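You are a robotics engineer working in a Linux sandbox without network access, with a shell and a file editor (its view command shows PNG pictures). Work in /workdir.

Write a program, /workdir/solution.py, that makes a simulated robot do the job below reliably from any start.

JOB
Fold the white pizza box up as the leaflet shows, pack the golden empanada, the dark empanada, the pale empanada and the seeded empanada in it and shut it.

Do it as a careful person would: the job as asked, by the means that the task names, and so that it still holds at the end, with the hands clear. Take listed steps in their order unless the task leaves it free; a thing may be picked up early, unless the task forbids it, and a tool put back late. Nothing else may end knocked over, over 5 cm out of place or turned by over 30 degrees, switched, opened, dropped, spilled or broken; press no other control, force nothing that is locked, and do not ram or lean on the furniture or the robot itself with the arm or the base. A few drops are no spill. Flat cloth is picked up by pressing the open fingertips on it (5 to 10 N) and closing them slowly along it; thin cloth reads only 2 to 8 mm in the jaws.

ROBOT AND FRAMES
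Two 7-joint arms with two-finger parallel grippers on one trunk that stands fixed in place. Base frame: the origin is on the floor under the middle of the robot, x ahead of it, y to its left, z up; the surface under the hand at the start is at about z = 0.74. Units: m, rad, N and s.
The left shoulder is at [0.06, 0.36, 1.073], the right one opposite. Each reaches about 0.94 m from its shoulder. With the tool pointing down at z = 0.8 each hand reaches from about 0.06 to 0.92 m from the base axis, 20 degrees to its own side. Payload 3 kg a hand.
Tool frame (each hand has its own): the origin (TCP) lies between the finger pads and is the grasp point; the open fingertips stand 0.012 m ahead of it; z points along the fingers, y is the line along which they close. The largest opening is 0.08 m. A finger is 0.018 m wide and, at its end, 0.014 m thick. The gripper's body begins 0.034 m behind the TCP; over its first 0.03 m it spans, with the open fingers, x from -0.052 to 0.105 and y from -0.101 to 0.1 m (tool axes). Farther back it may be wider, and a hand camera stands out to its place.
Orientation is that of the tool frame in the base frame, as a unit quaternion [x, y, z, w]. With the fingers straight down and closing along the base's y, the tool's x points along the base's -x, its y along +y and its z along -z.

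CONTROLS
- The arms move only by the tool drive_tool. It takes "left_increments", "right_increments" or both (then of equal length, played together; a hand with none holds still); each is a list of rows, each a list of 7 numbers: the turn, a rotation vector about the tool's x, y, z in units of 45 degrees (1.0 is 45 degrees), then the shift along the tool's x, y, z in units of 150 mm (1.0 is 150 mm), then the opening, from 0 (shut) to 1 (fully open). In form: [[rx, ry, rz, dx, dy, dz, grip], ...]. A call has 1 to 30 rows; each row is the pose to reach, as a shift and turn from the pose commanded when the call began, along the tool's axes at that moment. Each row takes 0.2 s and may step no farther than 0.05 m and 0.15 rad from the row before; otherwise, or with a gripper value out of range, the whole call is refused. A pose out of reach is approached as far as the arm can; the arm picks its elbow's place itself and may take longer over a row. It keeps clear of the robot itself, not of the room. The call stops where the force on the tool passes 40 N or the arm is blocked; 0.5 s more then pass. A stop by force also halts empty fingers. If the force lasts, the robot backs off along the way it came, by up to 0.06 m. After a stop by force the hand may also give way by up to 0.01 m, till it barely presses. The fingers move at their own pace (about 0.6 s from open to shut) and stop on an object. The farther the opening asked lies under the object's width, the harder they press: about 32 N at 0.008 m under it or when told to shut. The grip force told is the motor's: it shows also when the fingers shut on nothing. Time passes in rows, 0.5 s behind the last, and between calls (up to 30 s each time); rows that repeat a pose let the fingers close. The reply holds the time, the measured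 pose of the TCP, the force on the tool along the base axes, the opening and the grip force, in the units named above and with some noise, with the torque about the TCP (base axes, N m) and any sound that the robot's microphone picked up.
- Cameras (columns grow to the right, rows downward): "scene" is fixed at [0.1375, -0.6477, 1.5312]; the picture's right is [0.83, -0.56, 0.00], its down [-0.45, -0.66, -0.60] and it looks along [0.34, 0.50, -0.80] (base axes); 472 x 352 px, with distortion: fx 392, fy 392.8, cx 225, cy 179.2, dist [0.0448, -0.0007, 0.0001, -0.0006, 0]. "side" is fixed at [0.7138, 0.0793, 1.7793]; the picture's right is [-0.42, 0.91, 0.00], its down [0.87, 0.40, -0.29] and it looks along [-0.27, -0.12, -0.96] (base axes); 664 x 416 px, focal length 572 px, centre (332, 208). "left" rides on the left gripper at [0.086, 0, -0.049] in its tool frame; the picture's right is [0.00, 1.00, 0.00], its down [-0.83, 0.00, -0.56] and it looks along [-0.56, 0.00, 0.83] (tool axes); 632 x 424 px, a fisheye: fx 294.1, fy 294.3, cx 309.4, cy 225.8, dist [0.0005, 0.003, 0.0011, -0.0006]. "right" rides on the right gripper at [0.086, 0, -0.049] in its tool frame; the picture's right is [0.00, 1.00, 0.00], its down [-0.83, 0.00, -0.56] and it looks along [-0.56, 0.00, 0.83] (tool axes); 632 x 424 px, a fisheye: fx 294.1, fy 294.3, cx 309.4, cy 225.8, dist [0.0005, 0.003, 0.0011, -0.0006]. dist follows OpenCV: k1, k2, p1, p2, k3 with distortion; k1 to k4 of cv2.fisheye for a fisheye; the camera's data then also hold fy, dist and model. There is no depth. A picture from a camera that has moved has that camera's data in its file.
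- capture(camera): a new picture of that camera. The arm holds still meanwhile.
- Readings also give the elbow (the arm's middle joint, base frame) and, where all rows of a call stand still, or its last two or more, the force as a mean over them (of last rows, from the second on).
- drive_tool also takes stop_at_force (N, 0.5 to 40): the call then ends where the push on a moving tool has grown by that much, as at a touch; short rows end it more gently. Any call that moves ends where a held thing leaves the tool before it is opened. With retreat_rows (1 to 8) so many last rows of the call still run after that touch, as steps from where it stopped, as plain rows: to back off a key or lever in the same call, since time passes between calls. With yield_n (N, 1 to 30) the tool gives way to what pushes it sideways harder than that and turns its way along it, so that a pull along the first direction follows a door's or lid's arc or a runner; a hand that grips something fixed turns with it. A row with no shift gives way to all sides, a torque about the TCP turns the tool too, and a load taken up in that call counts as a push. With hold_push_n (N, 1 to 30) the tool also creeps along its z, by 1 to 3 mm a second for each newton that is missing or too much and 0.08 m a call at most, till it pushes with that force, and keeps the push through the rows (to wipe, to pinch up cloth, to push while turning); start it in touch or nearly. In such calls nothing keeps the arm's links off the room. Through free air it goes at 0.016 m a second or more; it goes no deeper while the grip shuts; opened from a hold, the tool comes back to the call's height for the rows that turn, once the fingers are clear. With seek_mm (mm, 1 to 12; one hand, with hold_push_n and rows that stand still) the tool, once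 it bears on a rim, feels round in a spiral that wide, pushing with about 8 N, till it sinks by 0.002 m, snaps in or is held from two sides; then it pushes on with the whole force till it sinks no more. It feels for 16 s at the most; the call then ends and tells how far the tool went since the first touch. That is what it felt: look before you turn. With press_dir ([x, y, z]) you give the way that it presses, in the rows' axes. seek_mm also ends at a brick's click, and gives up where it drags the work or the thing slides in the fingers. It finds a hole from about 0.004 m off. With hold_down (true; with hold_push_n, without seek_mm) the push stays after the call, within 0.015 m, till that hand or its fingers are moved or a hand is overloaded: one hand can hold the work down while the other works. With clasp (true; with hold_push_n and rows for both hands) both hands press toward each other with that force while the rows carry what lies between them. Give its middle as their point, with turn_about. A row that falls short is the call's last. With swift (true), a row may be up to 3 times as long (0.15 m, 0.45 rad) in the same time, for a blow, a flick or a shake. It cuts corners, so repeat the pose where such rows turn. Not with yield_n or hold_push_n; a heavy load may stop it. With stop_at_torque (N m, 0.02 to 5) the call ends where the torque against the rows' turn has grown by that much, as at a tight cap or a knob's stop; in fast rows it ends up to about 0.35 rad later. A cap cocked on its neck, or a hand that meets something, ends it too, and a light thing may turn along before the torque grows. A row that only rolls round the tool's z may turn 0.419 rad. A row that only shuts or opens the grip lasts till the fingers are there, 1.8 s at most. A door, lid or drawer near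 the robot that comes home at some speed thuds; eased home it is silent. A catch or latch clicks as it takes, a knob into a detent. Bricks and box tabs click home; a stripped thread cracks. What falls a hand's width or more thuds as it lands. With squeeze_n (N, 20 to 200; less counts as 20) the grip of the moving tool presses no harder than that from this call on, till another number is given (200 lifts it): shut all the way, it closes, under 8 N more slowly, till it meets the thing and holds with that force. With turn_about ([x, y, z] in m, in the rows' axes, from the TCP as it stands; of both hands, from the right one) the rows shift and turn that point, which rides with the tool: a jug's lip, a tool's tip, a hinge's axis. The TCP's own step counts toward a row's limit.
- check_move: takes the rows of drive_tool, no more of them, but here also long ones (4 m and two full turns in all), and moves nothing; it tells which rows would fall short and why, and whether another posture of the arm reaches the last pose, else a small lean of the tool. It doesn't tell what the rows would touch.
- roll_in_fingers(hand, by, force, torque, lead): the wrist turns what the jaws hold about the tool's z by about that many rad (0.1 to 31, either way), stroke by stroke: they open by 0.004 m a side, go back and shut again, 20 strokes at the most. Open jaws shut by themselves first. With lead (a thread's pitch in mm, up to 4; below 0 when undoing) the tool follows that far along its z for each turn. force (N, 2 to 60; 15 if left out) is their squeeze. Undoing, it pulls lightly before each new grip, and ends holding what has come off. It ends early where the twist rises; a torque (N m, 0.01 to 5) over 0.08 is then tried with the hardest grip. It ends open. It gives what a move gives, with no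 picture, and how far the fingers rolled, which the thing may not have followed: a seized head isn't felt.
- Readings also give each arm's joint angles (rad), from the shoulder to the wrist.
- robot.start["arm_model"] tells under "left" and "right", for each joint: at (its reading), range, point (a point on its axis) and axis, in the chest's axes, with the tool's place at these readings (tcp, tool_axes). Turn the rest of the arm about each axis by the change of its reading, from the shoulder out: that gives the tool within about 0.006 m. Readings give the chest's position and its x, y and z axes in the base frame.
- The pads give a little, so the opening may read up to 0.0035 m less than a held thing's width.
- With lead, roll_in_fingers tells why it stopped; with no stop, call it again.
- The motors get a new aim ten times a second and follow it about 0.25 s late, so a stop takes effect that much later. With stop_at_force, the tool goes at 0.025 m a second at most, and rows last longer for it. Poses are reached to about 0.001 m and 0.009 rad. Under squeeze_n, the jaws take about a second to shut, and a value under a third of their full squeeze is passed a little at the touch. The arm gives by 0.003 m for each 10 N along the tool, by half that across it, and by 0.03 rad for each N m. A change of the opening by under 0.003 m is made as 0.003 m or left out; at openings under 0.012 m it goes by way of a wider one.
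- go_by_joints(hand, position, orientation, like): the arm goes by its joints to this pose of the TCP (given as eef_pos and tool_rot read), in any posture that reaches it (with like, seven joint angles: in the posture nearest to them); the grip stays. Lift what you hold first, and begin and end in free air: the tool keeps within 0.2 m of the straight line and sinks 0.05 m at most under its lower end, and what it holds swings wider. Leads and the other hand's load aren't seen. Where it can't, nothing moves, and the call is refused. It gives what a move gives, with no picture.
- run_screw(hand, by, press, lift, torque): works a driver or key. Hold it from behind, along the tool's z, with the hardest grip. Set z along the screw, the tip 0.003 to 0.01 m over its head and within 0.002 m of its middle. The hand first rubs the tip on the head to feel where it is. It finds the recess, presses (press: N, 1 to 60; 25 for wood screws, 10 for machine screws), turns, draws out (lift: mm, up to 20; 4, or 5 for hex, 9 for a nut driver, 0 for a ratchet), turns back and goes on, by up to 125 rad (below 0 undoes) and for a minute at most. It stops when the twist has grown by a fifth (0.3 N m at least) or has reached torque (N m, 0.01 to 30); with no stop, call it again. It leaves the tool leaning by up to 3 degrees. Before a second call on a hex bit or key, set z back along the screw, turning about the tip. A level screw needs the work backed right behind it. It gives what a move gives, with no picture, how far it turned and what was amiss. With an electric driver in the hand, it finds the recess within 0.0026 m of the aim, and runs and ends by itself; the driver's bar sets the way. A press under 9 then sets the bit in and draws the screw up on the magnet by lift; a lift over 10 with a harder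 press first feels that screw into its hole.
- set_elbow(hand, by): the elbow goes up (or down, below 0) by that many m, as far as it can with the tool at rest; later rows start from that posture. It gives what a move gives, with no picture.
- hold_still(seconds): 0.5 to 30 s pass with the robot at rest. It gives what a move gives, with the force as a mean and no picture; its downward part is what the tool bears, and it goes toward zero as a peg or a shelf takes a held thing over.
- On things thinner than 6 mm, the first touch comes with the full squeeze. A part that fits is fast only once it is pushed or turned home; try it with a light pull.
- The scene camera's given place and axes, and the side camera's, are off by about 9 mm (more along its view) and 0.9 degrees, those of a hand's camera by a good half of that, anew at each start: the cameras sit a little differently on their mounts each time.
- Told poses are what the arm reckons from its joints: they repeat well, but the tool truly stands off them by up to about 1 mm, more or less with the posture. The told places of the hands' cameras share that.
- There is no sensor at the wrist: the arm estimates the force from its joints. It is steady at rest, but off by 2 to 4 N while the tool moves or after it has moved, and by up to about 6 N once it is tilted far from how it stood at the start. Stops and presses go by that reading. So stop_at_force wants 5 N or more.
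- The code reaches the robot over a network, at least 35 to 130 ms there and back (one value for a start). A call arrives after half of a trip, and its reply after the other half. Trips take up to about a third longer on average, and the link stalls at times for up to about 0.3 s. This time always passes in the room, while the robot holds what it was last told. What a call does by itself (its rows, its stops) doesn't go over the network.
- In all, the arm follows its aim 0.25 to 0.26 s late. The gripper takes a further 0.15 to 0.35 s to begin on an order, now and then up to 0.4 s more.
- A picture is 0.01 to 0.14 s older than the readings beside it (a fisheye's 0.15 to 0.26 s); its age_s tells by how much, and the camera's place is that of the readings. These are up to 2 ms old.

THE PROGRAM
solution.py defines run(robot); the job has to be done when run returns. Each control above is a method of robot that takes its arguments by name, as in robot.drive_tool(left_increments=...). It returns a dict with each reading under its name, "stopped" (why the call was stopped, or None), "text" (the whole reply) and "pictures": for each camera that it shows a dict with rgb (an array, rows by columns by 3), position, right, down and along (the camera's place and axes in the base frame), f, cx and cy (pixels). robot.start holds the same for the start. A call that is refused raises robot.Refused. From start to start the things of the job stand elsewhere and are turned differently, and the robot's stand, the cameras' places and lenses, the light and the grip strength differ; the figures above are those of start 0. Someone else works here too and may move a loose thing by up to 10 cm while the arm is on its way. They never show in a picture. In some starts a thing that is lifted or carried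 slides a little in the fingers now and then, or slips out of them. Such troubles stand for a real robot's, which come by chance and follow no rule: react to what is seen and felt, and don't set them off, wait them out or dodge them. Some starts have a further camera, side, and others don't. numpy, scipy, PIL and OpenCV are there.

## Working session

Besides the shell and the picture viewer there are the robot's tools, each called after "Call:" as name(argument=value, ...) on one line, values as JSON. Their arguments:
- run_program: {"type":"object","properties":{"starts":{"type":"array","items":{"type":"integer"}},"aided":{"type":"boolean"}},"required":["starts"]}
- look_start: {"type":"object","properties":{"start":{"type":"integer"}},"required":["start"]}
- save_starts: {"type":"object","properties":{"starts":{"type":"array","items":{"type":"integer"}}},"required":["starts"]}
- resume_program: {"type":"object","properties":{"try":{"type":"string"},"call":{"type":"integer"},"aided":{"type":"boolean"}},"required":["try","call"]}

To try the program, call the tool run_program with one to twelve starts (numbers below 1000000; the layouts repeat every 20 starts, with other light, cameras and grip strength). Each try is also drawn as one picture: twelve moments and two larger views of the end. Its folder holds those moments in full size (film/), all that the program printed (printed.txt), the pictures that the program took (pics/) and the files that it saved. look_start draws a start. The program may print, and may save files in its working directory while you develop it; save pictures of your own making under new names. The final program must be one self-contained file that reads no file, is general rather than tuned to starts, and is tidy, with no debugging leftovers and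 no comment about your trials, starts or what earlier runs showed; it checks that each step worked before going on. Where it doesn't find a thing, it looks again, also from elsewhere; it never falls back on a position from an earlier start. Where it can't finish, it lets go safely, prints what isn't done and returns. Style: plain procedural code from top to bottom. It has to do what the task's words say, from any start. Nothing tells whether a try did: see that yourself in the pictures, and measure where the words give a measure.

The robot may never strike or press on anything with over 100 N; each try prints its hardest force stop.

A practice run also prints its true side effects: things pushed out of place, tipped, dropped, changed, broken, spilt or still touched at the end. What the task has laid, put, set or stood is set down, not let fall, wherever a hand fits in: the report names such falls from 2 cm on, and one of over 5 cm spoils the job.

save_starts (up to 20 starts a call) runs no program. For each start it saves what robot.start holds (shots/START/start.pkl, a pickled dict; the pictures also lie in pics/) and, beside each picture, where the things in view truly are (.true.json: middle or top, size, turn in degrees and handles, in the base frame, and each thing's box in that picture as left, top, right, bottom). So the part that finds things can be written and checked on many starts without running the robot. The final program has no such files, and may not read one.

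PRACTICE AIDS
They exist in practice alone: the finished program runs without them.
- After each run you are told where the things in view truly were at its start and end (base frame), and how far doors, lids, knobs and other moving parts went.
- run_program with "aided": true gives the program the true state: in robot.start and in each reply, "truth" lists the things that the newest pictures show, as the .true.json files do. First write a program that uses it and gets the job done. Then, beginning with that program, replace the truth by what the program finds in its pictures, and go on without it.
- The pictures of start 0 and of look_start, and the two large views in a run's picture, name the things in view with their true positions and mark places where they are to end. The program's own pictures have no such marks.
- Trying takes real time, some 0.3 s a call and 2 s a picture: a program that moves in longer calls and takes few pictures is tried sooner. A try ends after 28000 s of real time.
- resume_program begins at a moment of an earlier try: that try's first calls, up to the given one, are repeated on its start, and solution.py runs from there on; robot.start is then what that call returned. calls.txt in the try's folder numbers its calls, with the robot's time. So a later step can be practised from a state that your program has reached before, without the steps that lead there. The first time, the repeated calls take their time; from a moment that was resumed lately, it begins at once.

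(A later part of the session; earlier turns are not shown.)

```bash
cd /workdir && cat lib1.py
```

```text
Z=np.array([0,0,1.])
def force(h): return S['B'].T@np.array(S['r'][h+'_ft_force'])
def point(h,off): return inbox(pose(h)[0]+pose(h)[1]@np.array(off))
def press(h,p,R,off,F,g=None):
    """come down on the card at p and press with F; returns the height of first touch"""
    free(h,at(np.array(p)+Z*0.03,R,off),R,g)
    free(h,at(np.array(p)+Z*0.005,R,off),R)
    f0=force(h)[2]; shift(h,(0,0,-0.005-0.7*F/2700),step=0.003)
    for k in range(4):
        e=F-(force(h)[2]-f0)
        if e<0.15*F: break
        shift(h,(0,0,-min(e/2700,0.004)))
    return point(h,off)[2]
def level(h,p,R,off):
    goto(h,at(p,R,off),R,step=0.004)
    for k in range(3):
        e=p[2]-point(h,off)[2]
        if abs(e)<0.00025: break
        shift(h,(0,0,e))
def lift(hw,hh,piv,out,L,R,final=70,g=1,N=12,rel=True):
    out=np.array(out+(0,),float); piv=np.array(piv+(0,),float)
    e=np.sign(-(S['B']@out)@R[:,1]); R=R@rx((2 if g else 0)*e); off=(0,e*(0.014+0.04*g),0.012)
    top=press(hw,piv+out*(L-0.012)+Z*0.003,R,off,8,g)
    free(hw,at(piv+out*(L-0.012)+Z*(top+0.004),R,off)); free(hw,at(piv+out*(L+0.005)+Z*(top+0.004),R,off))
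    level(hw,piv+out*(L+0.005)+Z*(top-0.0016),R,off)
    f0=force(hw)@out
    play({hw:[(S['cmd'][hw][0]-S['B']@out*0.011,None,None)],hh:[(S['cmd'][hh][0]+S['B']@out*0.003,None,None)]},step=0.004)
    for k in range(4):
        f=force(hw)@out-f0
        if f>N-1.5: break
        shift(hw,-out*min(0.004,(N-f)/1200))
    c=point(hw,off); cmd=S['cmd'][hw][0]; d=(inbox(pose(hw)[0])-inbox(cmd))@out
    print('top',round(top*1000,1),'tip',tip(hw,off),'d',round(d*1000,1),'k',k,end=' '); show('pre')
    for a,b in ((0,30),(30,final)):
        play({hw:[(cmd+S['B']@((L-d)*(out*(np.cos(t)-1)+Z*np.sin(t))),None,None) for t in np.radians(np.arange(a+5,b+1,5))]}); show(str(b))
    if not rel: return
    wait(3)
    play({hw:[(cmd+S['B']@(out*((L+0.004)*np.cos(t)-L+d)+Z*(L+0.004)*np.sin(t)),None,None) for t in np.radians([final-10,final-20])]})
    up(hw,0.05); show('rel',hands=())
def push(hw,piv,out,L,R,rest,final,g=1,pad=True):
    out=np.array(out+(0,),float); piv=np.array(piv+(0.0015,),float)
    e=np.sign(-(S['B']@out)@R[:,1]); off=(0,-e*0.04*g if pad else e*(0.014+0.04*g),0.012)
    def pt(t):
        a=np.radians(t); h=0.012*np.clip((100-t)/40,0,1); r=L-0.012+h
        return piv+out*(r*np.cos(a)+0.0015*np.sin(a))+Z*(r*np.sin(a)-0.0015*np.cos(a)-h)
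    free(hw,at(pt(rest)+out*0.012+Z*0.06,R,off),R,g); free(hw,at(pt(rest)+out*0.012,R,off))
    for a,b in ((rest-10,70),(70,100),(100,final)):
        play({hw:[(at(pt(t),R,off),None,None) for t in np.linspace(a,b,5)[1:]]}); show(str(b))
    wait(8); show('held')
    play({hw:[(at(pt(t),R,off),None,None) for t in np.arange(final-10,0.6*final-20,-10)]})
    up(hw,0.06); show('rel',hands=())
def park(h):
    up(h,0.1); s=1 if h=='left' else -1
    R=rz(180)@np.diag([1.,-1,-1]); free(h,[0.45,0.3*s-0.05,0.98],R)
def ear(hw,s,t,flip,final,r=0.04,wall=84):
    a=np.array([s*np.cos(np.radians(wall)),0,np.sin(np.radians(wall))]); hinge=np.array([s*0.1015,t*0.088,0.0015])+a*0.027; d=np.array([0,t,0.])
    def ps(x,dz=0):
        Q=Rot.from_rotvec(a*s*t*np.radians(x)).as_matrix(); R=S['B']@Q@frame(-a,d*flip)
        return at(hinge+Q@d*r+Z*dz,R),R,None
    free(hw,*ps(0,0.05)[:2],0.5); free(hw,*ps(0)[:2]); goto(hw,g=0.005/0.08); show('grip',hands=(hw,)); print(S['r'][hw+'_width'])
    for a0,b in ((0,90),(90,final)):
        play({hw:[ps(x) for x in np.linspace(a0,b,13)[1:]]}); show(str(b),hands=(hw,))
    wait(8)
    play({hw:[ps(x) for x in np.linspace(final,0.6*final-5,8)[1:]]}); goto(hw,g=0.25)
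    up(hw,0.06); show('rel',hands=())
def two(h,y,z,ro,w,which='B',pr=True):
    R=O(0,0,ro); off={'B':(0,w/2,0.012),'A':(0,-w/2-0.014,0.012),'P':(0,-w/2,0.012)}[which]
    r=goto(h,at((0,y,z),R,off),R,w/0.08,step=0.008)
    if pr: print((round(y*1000),round(z*1000),ro,w),round(r[h+'_width']*1000,1),end=' '); show(hands=(h,))
    if r['stopped']: raise SystemExit
def fold(hw,hh,piv,out,L,R,final,N=12):
    out=np.array(out+(0,),float); piv=np.array(piv+(0,),float)
    e=np.sign(-(S['B']@out)@R[:,1]); R=R@rx(2*e); off=(0,e*0.054,0.012)
    top=press(hw,piv+out*(L-0.012)+Z*0.003,R,off,8,1)
    free(hw,at(piv+out*(L-0.012)+Z*(top+0.004),R,off)); free(hw,at(piv+out*(L+0.005)+Z*(top+0.004),R,off))
    level(hw,piv+out*(L+0.005)+Z*(top-0.0016),R,off)
    f0=force(hw)@out
    play({hw:[(S['cmd'][hw][0]-S['B']@out*0.011,None,None)],hh:[(S['cmd'][hh][0]+S['B']@out*0.003,None,None)]},step=0.004)
    for k in range(4):
        f=force(hw)@out-f0
        if f>N-1.5: break
        shift(hw,-out*min(0.004,(N-f)/1200))
    cmd=S['cmd'][hw][0]; d=(inbox(pose(hw)[0])-inbox(cmd))@out; piv=point(hw,off)-out*L; piv[2]=0.0015
    print('top',round(top*1000,1),'tip',tip(hw,off),'d',round(d*1000,1),'k',k,end=' '); show('pre')
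    play({hw:[(cmd+S['B']@((L-d)*(out*(np.cos(t)-1)+Z*np.sin(t))),None,None) for t in np.radians(np.arange(5,66,5))]}); show('65')
    def pt(t):
        a=np.radians(t); r=L-0.011
        return at(piv+out*(r*np.cos(a)+0.0015*np.sin(a))+Z*(r*np.sin(a)-0.0015*np.cos(a)),R,off),None,None
    play({hw:[pt(t) for t in (85,92,100,110,120)]},step=0.006); show('120')
    play({hw:[pt(t) for t in np.linspace(120,final,6)[1:]]}); show(str(final))
    wait(8); show('held')
    play({hw:[pt(t) for t in np.arange(final-10,0.6*final-20,-10)]})
    up(hw,0.08); show('rel',hands=())
def drag(x,y,yaw):
    off=(0,0,0.012); pts={'left':(0,-0.088,0.055),'right':(0,0.2,0.003)}; R=O(0)
    for h in pts: free(h,at(np.array(pts[h])*[1,1,0]+Z*0.12,R,off),R,0)
    for h in pts: press(h,pts[h],R,off,6)
    c0=S['c']; y0=np.degrees(np.arctan2(S['B'][1,0],S['B'][0,0])); dy=(yaw-y0+180)%360-180; c1=np.array([x,y,0.74])
    play({h:[(c0+(c1-c0)*s+rz(dy*s)@(S['cmd'][h][0]-c0),rz(dy*s)@S['cmd'][h][1],None) for s in np.linspace(0,1,9)[1:]] for h in pts},step=0.015)
    S['c']=c1; S['B']=rz(yaw); show('dragged')
    for h in pts: up(h,0.1)
def raise_lid():
    R=O(0); off=(0,0,0.012)
    press('left',(0,-0.088,0.055),R,off,22,0)
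    out=np.array([0,1,0.]); piv=np.array([0,0.0916,0]); L=0.2255; e=1; R=R@rx(2); off=(0,0.014,0.012)
    free('right',at((0,0.335,0.08),R,off),R,0); free('right',at((0,0.325,0.02),R,off))
    level('right',np.array([0,0.323,0.0012]),R,off)
    f0=force('right')@out; shift('right',-out*0.01,step=0.004)
    for k in range(4):
        f=force('right')@out-f0
        if f>6.5: break
        shift('right',-out*min(0.004,(8-f)/1200))
    cmd=S['cmd']['right'][0]; d=(inbox(pose('right')[0])-inbox(cmd))@out; print(tip('right',off),d,end=' '); show('pre')
    for a,b in ((0,20),(20,45),(45,70),(70,85)):
        play({'right':[(cmd+S['B']@((L-d*0.6)*(out*(np.cos(t)-1)+Z*np.sin(t))+out*d*0.4*np.sin(t)),None,None) for t in np.radians(np.arange(a+2.5,b+1,2.5))]}); show(str(b))
    wait(6)
    play({'right':[(cmd+S['B']@(out*((L+0.004)*np.cos(t)-L+d)+Z*(L+0.004)*np.sin(t)),None,None) for t in np.radians(np.arange(80,34,-5))]})
    shift('right',(0,0.04,0.04)); up('left',0.1); show('rel')
def pack(name,X,Y,flip):
    e=things('side').get(name) or things('scene')[name]; c=np.array(e['centre']); R=rz(e['yaw'])@np.diag([1.,-1,-1])
    free('left',c+[0,0,0.12],R,0.066/0.08); free('left',np.r_[c[:2],0.754+0.012+0.005],R)
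    goto('left',g=0.0455/0.08); r=wait(0.6); print(name,r['left_width'],r['left_grasp_force'],end=' ')
    up('left',0.1); off=(0,0,0.012)
    free('left',at((X,Y-0.1,0.13),O(0),off),O(0))
    if flip: free('left',at((X,Y-0.05,0.13),O(-90),off),O(-90))
    R=O(180*flip); free('left',at((X,Y,0.1),R,off),R); free('left',at((X,Y,0.03),R,off)); free('left',at((X,Y,0.0095),R,off),step=0.005)
    print(force('left').round(1),end=' '); goto('left',g=0.056/0.08); up('left',0.11)
    e=things('left').get(name); print(e and (inbox(e['centre']).round(3),e['yaw'],e['tilt'])); show(hands=())
    if flip: free('left',at((X,Y-0.05,0.13),O(-90),off),O(-90))
    free('left',at((X,-0.15,0.13),O(0),off),O(0))
def raise_lid(final=64):
    RH=O(-90,20); oh=(0.009,0,0.012)
    free('left',at((0,-0.088,0.15),RH,oh),RH,0); press('left',(0,-0.09,0.055),RH,oh,18,0)
    piv=np.array([-0.097,0.0916,0.0015]); v=np.array([0,0.26-0.0916,0.034])
    def ps(t,dz=0): R=O(90,-0.45*t); return at(piv+rx(t)@v+Z*dz,R,(0,0,0)),R,None
    free('right',*ps(0,0.08)[:2],0.4); free('right',*ps(0)[:2]); r=goto('right',g=0); print(r['right_width'],r['right_grasp_force'])
    for a,b in ((0,24),(24,44),(44,final)):
        play({'right':[ps(t) for t in np.linspace(a,b,6)[1:]]}); show(str(b))
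    wait(6); play({'right':[ps(t) for t in np.linspace(final,0.6*final,6)[1:]]}); show('back')
    goto('right',g=0.4); shift('right',(0,-0.03,0.05)); up('right',0.05); up('left',0.1); show('rel')
def shut(rest):
    RH=O(-90,28); oh=(-0.009,0,0.012)
    free('left',at((0,-0.11,0.1),RH,oh),RH,0); free('left',at((0,-0.1,0.02),RH,oh)); free('left',at((0,-0.094,0.02),RH,oh))
    R=O(0); off=(0,0.014,0.012); L=0.225
    def p1(t,dy=0,dz=0): a=np.radians(t); return at((0,0.0916+L*np.cos(a)+dy,0.0015+L*np.sin(a)-0.018+dz),R,off),R,None
    def p2(t): a=np.radians(t); return at((0,0.0916-0.156*np.cos(a)+0.0015*np.sin(a),0.0525+0.156*np.sin(a)+0.0015*np.cos(a)),R,off),R,None
    free('right',*p1(rest,0.03,0.1)[:2],0); free('right',*p1(rest,0.03)[:2])
    for a,b in ((rest-3,60),(60,75),(75,88)): play({'right':[p1(t) for t in np.linspace(a,b,6)[1:]]}); show(str(b))
    for a,b in ((90,75),(75,60),(60,50)): play({'right':[p2(t) for t in np.linspace(a,b,5)[1:]]}); show('a'+str(b))
    shift('left',(0,-0.08,0.02)); shift('left',(0,-0.05,0.1))
    for a,b in ((50,40),(40,30),(30,20),(20,14),(14,8),(8,3),(3,0),(0,-1.5)):
        r=play({'right':[p2(t) for t in np.linspace(a,b,4)[1:]]}); show('a'+str(b),cam='right' if b==30 else None,hands=('right',))
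        if r['stopped']: break
    wait(8); show('held',hands=('right',)); up('right',0.1); wait(3); show('rel',cam='side')
def lidpose(t,away=0):
    lean=np.interp(t,[0,90,165],[40,30,0]); R=O(90,lean)
    b,l=min(t,90),max(t-90,0)
    piv=np.array([0,0.0916,0.0015])+rx(b)@np.array([0,0.0509,0])
    if t<90-lean: p=piv+rx(t)@np.array([0,0.1745,-0.0015]); off=(-0.009,0,-0.006)
    else: p=piv+rx(t)@np.array([0,0.1565,-0.0015]); off=(-0.009,0,0.012)
    return at(p,R,off)+S['B']@np.array([0,away,0]),R,None
def sweep_in():
    RH=O(-90,25); oh=(0.009,0,0.012)
    free('left',at((0,-0.088,0.15),RH,oh),RH,0); press('left',(0,-0.09,0.055),RH,oh,12,0)
    p,R,_=lidpose(10,0.02)
    free('right',p+Z*0.22+S['B']@np.array([0,0.03,0]),R,1); free('right',p+S['B']@np.array([0,0.03,0])); free('right',p)
def sweep(a,b,n=5):
    r=play({'right':[lidpose(t) for t in np.linspace(a,b,n+1)[1:]]}); show('t'+str(b)); return r
def sweep_in(lean=42):
    RH=O(-90,lean); oh=(0.005,0,0.012)
    free('left',at((0,-0.088,0.15),RH,oh),RH,0); press('left',(0,-0.09,0.055),RH,oh,12,0)
    p,R,_=lidpose(10,0.02)
    free('right',p+Z*0.22+S['B']@np.array([0,0.03,0]),R,1); free('right',p+S['B']@np.array([0,0.03,0])); free('right',p)
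def lidpose(t,away=0):
    lean=np.interp(t,[0,90,150,175],[40,30,25,10]); R=O(90,lean)
    b,l=min(t,90),max(t-90,0)
    piv=np.array([0,0.0916,0.0015])+rx(b)@np.array([0,0.0509,0])
    if t<90-lean: p=piv+rx(t)@np.array([0,0.1745,-0.0015]); off=(-0.009,0,-0.006)
    else: p=piv+rx(t)@np.array([0,0.1565,-0.0015]); off=(-0.009*np.clip((180-t-lean)/5,-1,1),0,0.012)
    return at(p,R,off)+S['B']@np.array([0,away,0]),R,None
def lidpose(t,away=0):
    lean=np.interp(t,[0,90,160,180],[40,32,30,20]); R=O(90,lean); r=np.interp(t,[100,135],[0.1565,0.11])
    b,l=min(t,90),max(t-90,0)
    piv=np.array([0,0.0916,0.0015])+rx(b)@np.array([0,0.0509,0])
    if t<90-lean: p=piv+rx(t)@np.array([0,0.1745,-0.0015]); off=(-0.009,0,-0.006)
    else: p=piv+rx(t)@np.array([0,r,-0.0015]); off=(-0.009*np.clip((180-t-lean)/5,-1,1),0,0.012)
    return at(p,R,off)+S['B']@np.array([0,away,0]),R,None
```

```bash
cd /workdir && cat dv.py && cat > /tmp/m.py <<'E'
import pickle,cv2,numpy as np
D=pickle.load(open('runs/047_start5/data.pkl','rb'))
print(len(D),[d['tag'] for d in D]); print({k:(v if k!='rgb' else v.shape) for k,v in D[0]['pic'].items()})
for t in D[0]['truth'][:6]: print(t)
ims=[d['pic']['rgb'][::-1,::-1,::-1] for d in D]
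while len(ims)<12: ims.append(ims[0]*0)
cv2.imwrite('v/s5.png',np.vstack([np.hstack(ims[i:i+3]) for i in range(0,12,3)]))
E
python3 /tmp/m.py
```

```text
import numpy as np, cv2, pickle, json
from scipy.spatial.transform import Rotation as Rot
np.set_printoptions(precision=4,suppress=True,linewidth=200)
def project(pic,P):
    d=np.asarray(P,float)-np.array(pic['position'])
    x,y,z=d@np.array(pic['right']),d@np.array(pic['down']),d@np.array(pic['along'])
    k=pic.get('dist')
    if pic.get('model')=='fisheye':
        r=np.hypot(x,y)+1e-12; t=np.arctan2(r,z); t2=t*t
        s=t*(1+t2*(k[0]+t2*(k[1]+t2*(k[2]+t2*k[3]))))/r
        u,v=x*s,y*s
    else:
        u,v=x/z,y/z
        if k is not None:
            r2=u*u+v*v; s=1+r2*(k[0]+r2*(k[1]+r2*k[4]))
            u,v=u*s+2*k[2]*u*v+k[3]*(r2+2*u*u),v*s+k[2]*(r2+2*v*v)+2*k[3]*u*v
    return np.stack([pic['cx']+pic['f']*u,pic['cy']+pic.get('fy',pic['f'])*v],-1)
def loadpic(path):
    p=json.load(open(path[:-4]+'.json')); p['rgb']=cv2.imread(path)[:,:,::-1].copy(); return p
10 ['r0', 'r1', 'r2', 'r3', 'r4', 'l0', 'l1', 'l2', 'l3', 'l4']
{'position': array([ 0.4405, -0.2205,  1.1613]), 'right': array([-3.0e-04,  1.0e+00,  2.5e-03]), 'down': array([ 9.772e-01, -2.000e-04,  2.119e-01]), 'along': array([ 0.2119,  0.0025, -0.9772]), 'f': 294.1, 'cx': 309.4, 'cy': 225.8, 'fy': 294.3, 'dist': array([ 0.0005,  0.003 ,  0.0011, -0.0006]), 'model': 'fisheye', 'age_s': 0.182, 'rgb': (424, 632, 3)}
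{'name': 'white pizza box', 'centre': [0.459, -0.329, 0.741], 'size': [0.203, 0.183, 0.003], 'yaw': 15.0, 'tilt': 0, 'foot_top_z': [0.74, 0.743]}
{'name': 'golden empanada', 'centre': [0.533, 0.225, 0.767], 'size': [0.088, 0.05, 0.026], 'yaw': 49.0, 'tilt': 0, 'foot_top_z': [0.754, 0.78]}
{'name': 'white pizza box inside', 'top': [0.458, -0.327, 0.743], 'size': [0.176, 0.146], 'yaw': 15.0}
{'name': 'dark empanada', 'centre': [0.598, 0.178, 0.767], 'size': [0.088, 0.05, 0.026], 'yaw': 56.0, 'tilt': 0, 'foot_top_z': [0.754, 0.78]}
{'name': 'pale empanada', 'centre': [0.607, 0.322, 0.767], 'size': [0.088, 0.05, 0.026], 'yaw': 58.0, 'tilt': 0, 'foot_top_z': [0.754, 0.78]}
{'name': 'seeded empanada', 'centre': [0.67, 0.272, 0.767], 'size': [0.088, 0.05, 0.026], 'yaw': 51.0, 'tilt': 0, 'foot_top_z': [0.754, 0.78]}
```

View /workdir/v/s5.png

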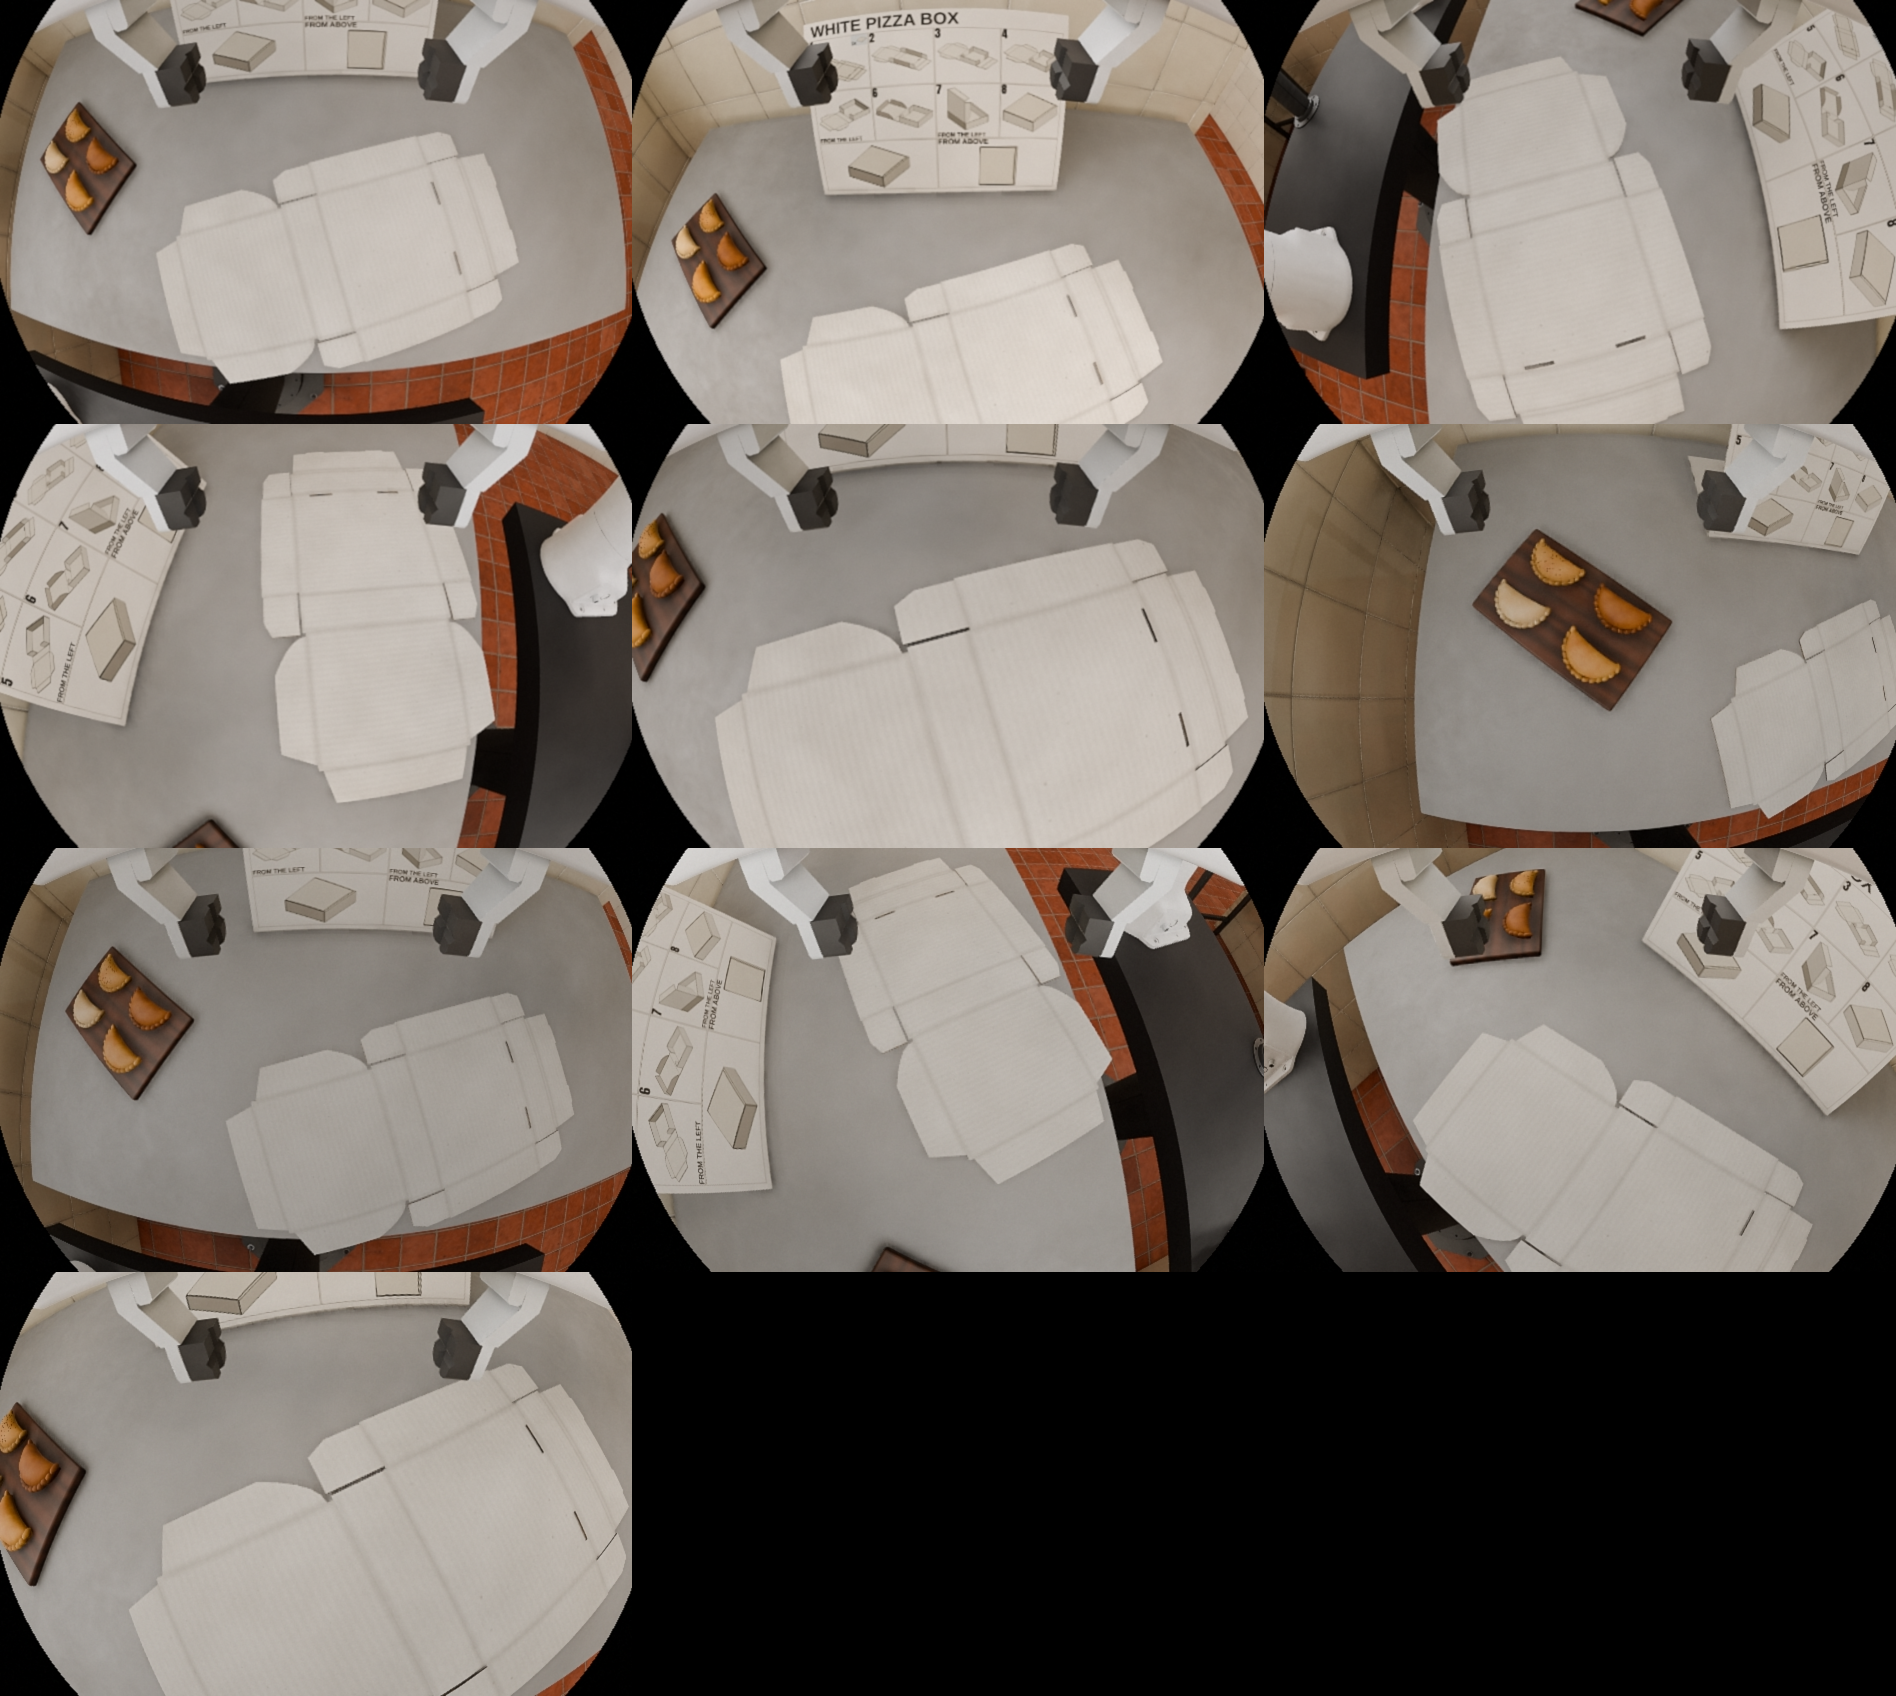

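```bash
cd /workdir && cat kin.py | head -120; cat feas.py
```

```text
import numpy as np, pickle
from scipy.spatial.transform import Rotation as Rot
np.set_printoptions(precision=3,suppress=True,linewidth=200)
ST=pickle.load(open('/workdir/shots/0/start.pkl','rb'))
CH=np.array([0,0,1.073])
def rv(v):
    t=np.linalg.norm(v)
    if t<1e-12: return np.eye(3)
    k=v/t; K=np.array([[0,-k[2],k[1]],[k[2],0,-k[0]],[-k[1],k[0],0]])
    return np.eye(3)+np.sin(t)*K+(1-np.cos(t))*K@K
def logR(R):
    c=np.clip((np.trace(R)-1)/2,-1,1); t=np.arccos(c); v=np.array([R[2,1]-R[1,2],R[0,2]-R[2,0],R[1,0]-R[0,1]])
    if t>3.1: return Rot.from_matrix(R).as_rotvec()
    return v*(0.5 if t<1e-8 else t/(2*np.sin(t)))
M={h:{k:np.array(v,float) for k,v in ST['arm_model'][h].items()} for h in ('left','right')}
def fk(h,q):
    m=M[h]; R=np.eye(3); t=CH.copy(); pts=[]; ax=[]
    for i in range(7):
        a=m['axis'][i]/np.linalg.norm(m['axis'][i]); p=m['point'][i]
        pts.append(R@p+t); ax.append(R@a)
        Ri=rv(a*(q[i]-m['at'][i])); t=t+R@(p-Ri@p); R=R@Ri
    return R@m['tcp']+t, R@m['tool_axes'].T, np.array(pts), np.array(ax)
def ik(h,p,R,q=None,it=60):
    m=M[h]; lo,hi=m['range'].T; q=(m['at'] if q is None else q).copy()
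    for k in range(it):
        p0,R0,pts,ax=fk(h,q); e=np.r_[p-p0,0.3*logR(R@R0.T)]
        J=np.r_[np.cross(ax,p0-pts).T,0.3*ax.T]
        Ji=J.T@np.linalg.inv(J@J.T+1e-4*np.eye(6))
        n=np.linalg.norm(e)
        g=0.004*(1/(q-lo+0.05)**2-1/(hi-q+0.05)**2); g[2]-=0.1*q[2]; g=np.clip(g,-.1,.1)
        dq=Ji@(e*min(1,0.08/(n+1e-9)))+((np.eye(7)-Ji@J)@g if k<it-6 else 0)
        q=np.clip(q+dq*min(1,0.3/(abs(dq).max()+1e-9)),lo,hi)
    p0,R0,_,_=fk(h,q); e=np.linalg.norm(np.r_[p-p0,0.3*logR(R@R0.T)])
    return q,e,np.minimum(q-lo,hi-q)
def spheres(h,q,w=0.0):
    p,R,pts,ax=fk(h,q); out=[]
    def cap(a,b,r,n):
        for s in np.linspace(0,1,n): out.append(np.r_[a+(b-a)*s,r])
    cap(pts[0]-[0,0,.3],pts[0],.075,5); cap(pts[0],pts[2],.065,5); cap(pts[3]-.06*ax[3],pts[3]+.06*ax[3],.06,3)
    cap(pts[4]+.36*ax[4],pts[4]+.2*ax[4],.06,4); cap(pts[4]+.2*ax[4],pts[4],.055,5)
    cap(pts[5]-.06*ax[5],pts[5]+.06*ax[5],.05,4)
    cap(p-.10*R[:,2],p-.25*R[:,2],.048,6)
    T=lambda *v:p+R@np.array(v)
    cap(T(0,-.075,-.065),T(0,.075,-.065),.033,7); cap(T(-.035,0,-.065),T(-.035,0,-.09),.022,2); cap(T(.05,0,-.085),T(.09,0,-.07),.027,3)
    for s in (-1,1): cap(T(0,s*(w/2+.007),.004),T(0,s*(w/2+.013),-.025),.012,3)
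    return np.array(out)
def gap(a,b):
    d=np.linalg.norm(a[:,None,:3]-b[None,:,:3],axis=2)-a[:,None,3]-b[None,:,3]
    i=np.unravel_index(d.argmin(),d.shape); return d.min(),i
def rz(d): return rv(np.array([0,0,np.radians(d)]))
def rx(d): return rv(np.array([np.radians(d),0,0]))
def ry(d): return rv(np.array([0,np.radians(d),0]))
def Ob(yaw=0,pitch=0,roll=0): return rz(yaw)@np.diag([1.,-1,-1])@ry(-pitch)@rx(roll)
def solve(h,box,p,Rb,off,q=None):
    B=rz(box[2]); R=B@Rb; P=np.array([box[0],box[1],.74])+B@np.array(p,float)-R@np.array(off,float)
    if q is None:
        q,_,_=ik(h,P+[0,0,.1],B@Ob(0 if abs(box[2]-180)<90 else 180),None,25)
        p0,R0,_,_=fk(h,q); v=logR(R@R0.T)
        q,_,_=ik(h,P+[0,0,.05],rv(v/2)@R0,q,12)
    return ik(h,P,R,q,35)
def check(box,A,Bs):
    """A=(hand,p,R,off,w); Bs list of the same for the other hand. returns min gap, max err, min margin"""
    qa,ea,ma=solve(A[0],box,*A[1:4]); sa=spheres(A[0],qa,A[4]); g=1; e=ea; m=ma.min(); q=None; w=(A[0],ma.argmin()+1)
    for b in Bs:
        q,eb,mb=solve(b[0],box,*b[1:4],q); g=min(g,gap(sa,spheres(b[0],q,b[4]))[0]); e=max(e,eb)
        if mb.min()<m: m=mb.min(); w=(b[0],mb.argmin()+1)
    return f"{g*1000:4.0f}{'!' if e>.001 else ' '}{m:4.2f}{w[0][0]}{w[1]}"
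def handboxes(w):
    b=[(-.021,.021,-.102,.102,-.05,-.035),(-.031,.031,-.102,.102,-.1,-.05),(-.052,-.029,-.018,.018,-.1,-.046),(.073,.108,-.021,.021,-.09,-.05),(.03,.09,-.02,.02,-.11,-.08)]
    for s in (-1,1):
        for t,z0,z1 in ((.014,-.006,.012),(.02,-.015,-.006),(.026,-.035,-.015)):
            b.append((-.009,.009,*sorted((s*w/2,s*(w/2+t))),z0,z1))
    return np.array(b).reshape(-1,3,2)
_C={}
def cloud(w):
    if w not in _C:
        o=[]
        for b in handboxes(w):
            g=np.stack(np.meshgrid(*[np.linspace(l,h,max(2,int((h-l)/.012)+1)) for l,h in b],indexing='ij'),-1).reshape(-1,3)
            o.append(g[(np.isclose(g,b[:,0])|np.isclose(g,b[:,1])).sum(1)>=2])
        _C[w]=(np.concatenate(o),np.concatenate(o[:5]))
    return _C[w]
def sdf(P,bx):
    d=np.abs(P[:,None]-bx.mean(2))-(bx[:,:,1]-bx[:,:,0])/2
    return (np.linalg.norm(np.maximum(d,0),axis=2)+np.minimum(d.max(2),0)).min(1)
def armsph(h,q): return spheres(h,q)[:32]
def clear(ha,qa,wa,hb,qb,wb):
    pa,Ra,_,_=fk(ha,qa); pb,Rb,_,_=fk(hb,qb); sa=armsph(ha,qa); sb=armsph(hb,qb)
    d1=min(sdf((cloud(wa)[0]@Ra.T+pa-pb)@Rb,handboxes(wb)).min(),sdf((cloud(wb)[0]@Rb.T+pb-pa)@Ra,handboxes(wa)).min())
    d2=min((sdf((sa[:,:3]-pb)@Rb,handboxes(wb))-sa[:,3]).min(),(sdf((sb[:,:3]-pa)@Ra,handboxes(wa))-sb[:,3]).min())
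    own=(sdf((sa[:5,:3]-pa)@Ra,handboxes(wa))-sa[:5,3]).min(),(sdf((sb[:5,:3]-pb)@Rb,handboxes(wb))-sb[:5,3]).min()
    return d1,min(d2,gap(sa,sb)[0],*own)
def check(box,A,Bs,raw=False):
    qa,ea,ma=solve(A[0],box,*A[1:4]); g=np.ones(2); e=ea; m=ma.min(); q=None; w=(A[0],ma.argmin()+1)
    for b in Bs:
        q,eb,mb=solve(b[0],box,*b[1:4],q); g=np.minimum(g,clear(A[0],qa,A[4],b[0],q,b[4])); e=max(e,eb)
        if mb.min()<m: m=mb.min(); w=(b[0],mb.argmin()+1)
    if raw: return g,e,m
    return f"{g[0]*1000:3.0f}{g[1]*1000:4.0f}{'!' if e>.001 else ' '}{m:4.2f}{w[0][0]}{w[1]}"
def sym(h): return h+[(-x,y) for x,y in h[::-1]]
PAN={'B':(None,None,None,sym([(.1015,-.0916),(.1015,.0916)])),
 'F':('B',(0,-.0916),(0,-1),sym([(.1015,-.1426),(.1015,-.0916)])),'T':('F',(0,-.1426),(0,-1),sym([(.1,-.1494),(.1,-.1426)])),'I':('T',(0,-.1494),(0,-1),sym([(.096,-.199),(.099,-.1494)])),
 'Bk':('B',(0,.0916),(0,1),sym([(.1015,.0916),(.1015,.1425)])),'Lid':('Bk',(0,.1425),(0,1),sym([(.097,.1425),(.097,.3155)])),'Fl':('Lid',(0,.3155),(0,1),sym([(.092,.3155),(.08,.359)]))}
for n,s in (('R',1),('L',-1)):
    PAN[n+'S']=('B',(s*.1015,0),(s,0),[(s*x,y) for x,y in ((.1015,-.088),(.1525,-.088),(.1525,.088),(.1015,.088))])
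    for m,t in (('F',-1),('B',1)): PAN[n+m]=(n+'S',(0,t*.088),(0,t),[(s*x,t*y) for x,y in ((.1037,.088),(.151,.088),(.15,.128),(.14,.147),(.1037,.147))])
    PAN[n+'W']=('Lid',(s*.097,0),(s,0),[(s*x,y) for x,y in ((.097,.149),(.114,.156),(.125,.169),(.14,.196),(.14,.29),(.097,.309))])
def place(name,ang):
    par,p,d,_=PAN[name]
    if par is None: return np.eye(3),np.zeros(3)
    R,t=place(par,ang); Ri=rv(np.radians(ang.get(name,0))*np.cross([*d,0],[0,0,1.])); p=np.r_[p,.0015]
    return R@Ri,t+R@(p-Ri@p)
_P={}
def pcloud(name):
    if name not in _P:
        import cv2
        poly=np.array(PAN[name][3],np.float32); lo,hi=poly.min(0),poly.max(0)
        g=np.stack(np.meshgrid(*[np.linspace(l,h,int((h-l)/.006)+2) for l,h in zip(lo,hi)]),-1).reshape(-1,2)
        g=np.array([p for p in g if cv2.pointPolygonTest(poly*1000,(float(p[0]*1000),float(p[1]*1000)),True)>-.01]); _P[name]=np.c_[g,np.full(len(g),.0015)]
    return _P[name]
from srch import *
import srch, sys
srch.FL['RW']=((.097,.215),(1,0),.043); srch.FL['LW']=((-.097,.215),(-1,0),.043)
def H(h,xy,yaw,pitch,w,z=.003): return (h,(*xy,z),Ob(yaw,pitch,0),(.009*np.sign(pitch),0,.012),w)
def earp(h,s,t,flip,r=.044):
    o=[]
    for x in (0,50,100,150):
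        Q=rz(s*t*x); d=Q@np.array([0,t,0.]); yaw=np.degrees(np.arctan2(d[1]*flip,d[0]*flip))
        o.append((h,np.array([s*.1015,t*.088,.0285])+d*r,Ob(yaw),(0,0,.012),.005))
    return o
def two(y,z,ro,w,wh): return ('left',(0,y,z),Ob(0,0,ro),{'B':(0,w/2,.012),'A':(0,-w/2-.014,.012),'P':(0,-w/2,.012)}[wh],w)
def lidp(t):
    lean=np.interp(t,[0,90,160,180],[40,32,30,20]); r=np.interp(t,[100,135],[0.1565,0.11])
    return ('right',np.array([0,.0916,.0015])+rx(min(t,90))@[0,.0509,0]+rx(t)@[0,r,0],Ob(90,lean),(0,0,.012),.08)
def wingp(t): return ('right',np.array([-.097,.0916,.0015])+rx(t)@[0,.168,.034],Ob(90,-.45*t),(0,0,0),.003)
OPS={'near':(H('right',(-.055,0),0,-40,0),work('left','RS',-1,lean=0)),
 'far':(H('left',(.038,0),0,20,0),work('right','LS',-1,lean=0)),
 'fearR':(H('right',(0,.135),-90,-40,.08),earp('left',1,-1,1)),'fearL':(H('right',(0,.135),-90,-40,.08),earp('left',-1,-1,1)),
 'bearR':(H('left',(0,-.135),-90,25,.08),earp('right',1,1,-1)),'bearL':(H('left',(0,-.135),-90,25,.08),earp('right',-1,1,1)),
 'front':(H('right',(0,.086),-90,-50,.03),[two(-.2,.002,0,0,'A'),two(-.092,.09,10,.045,'A'),two(-.068,.085,35,.045,'A'),two(-.077,.071,35,.045,'P'),two(-.073,.016,0,.024,'P')]),
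 'nwing':(H('right',(-.05,.215),0,-40,0),work('left','RW',-1,lean=0)),'fwing':(H('left',(.038,.215),0,20,0),work('right','LW',-1,lean=0)),
 'flap':(H('left',(0,.185),-90,22,0),work('right','Fl',-1,lean=0)),
 'raise':(H('left',(0,-.09),-90,20,0,.055),[wingp(t) for t in (0,30,64)]),
 'shut':(H('left',(0,-.09),-90,42,0,.055),[lidp(t) for t in (10,60,120,155)])}
def solve2(h,box,p,Rb,off,q=None):
    B=rz(box[2]); R=B@Rb; P=np.array([box[0],box[1],.74])+B@np.array(p,float)-R@np.array(off,float)
    if q is None:
        s=1 if h=='left' else -1; rad=np.degrees(np.arctan2(P[1]-s*.36,P[0]-.06)); a=np.degrees(np.arctan2(R[1,0],R[0,0]))
        a=rad+s*((s*(a-rad)+42)%360-42); q=None
        for k in (0,.5,1): q,_,_=ik(h,P+[0,0,.1-.05*k],Ob(s*180+(a-s*180)*k),q,20 if k==0 else 10)
    return ik(h,P,R,q,25)
import kin; kin.solve=solve2
if __name__=='__main__':
    for name in sys.argv[1].split(','):
        for yaw in map(float,sys.argv[2].split(',')):
            ys=list(map(float,sys.argv[3].split(','))); print(name,yaw,'y:',ys)
            for x in (.38,.43,.48,.54,.60): print('  ',x,' |'.join(kin.check((x,y,yaw),*OPS[name]) for y in ys))
```

```bash
cd /workdir && cat > /tmp/m.py <<'E'
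import pickle,cv2,numpy as np
rows=[]
for s in (6,12,19):
    D=pickle.load(open(f'runs/047_start{s}/data.pkl','rb'))
    rows.append(np.hstack([D[i]['pic']['rgb'][::-1,::-1,::-1] for i in (0,1,5)]))
cv2.imwrite('v/s5.png',np.vstack(rows))
E
python3 /tmp/m.py
```

```text
(no output)
```

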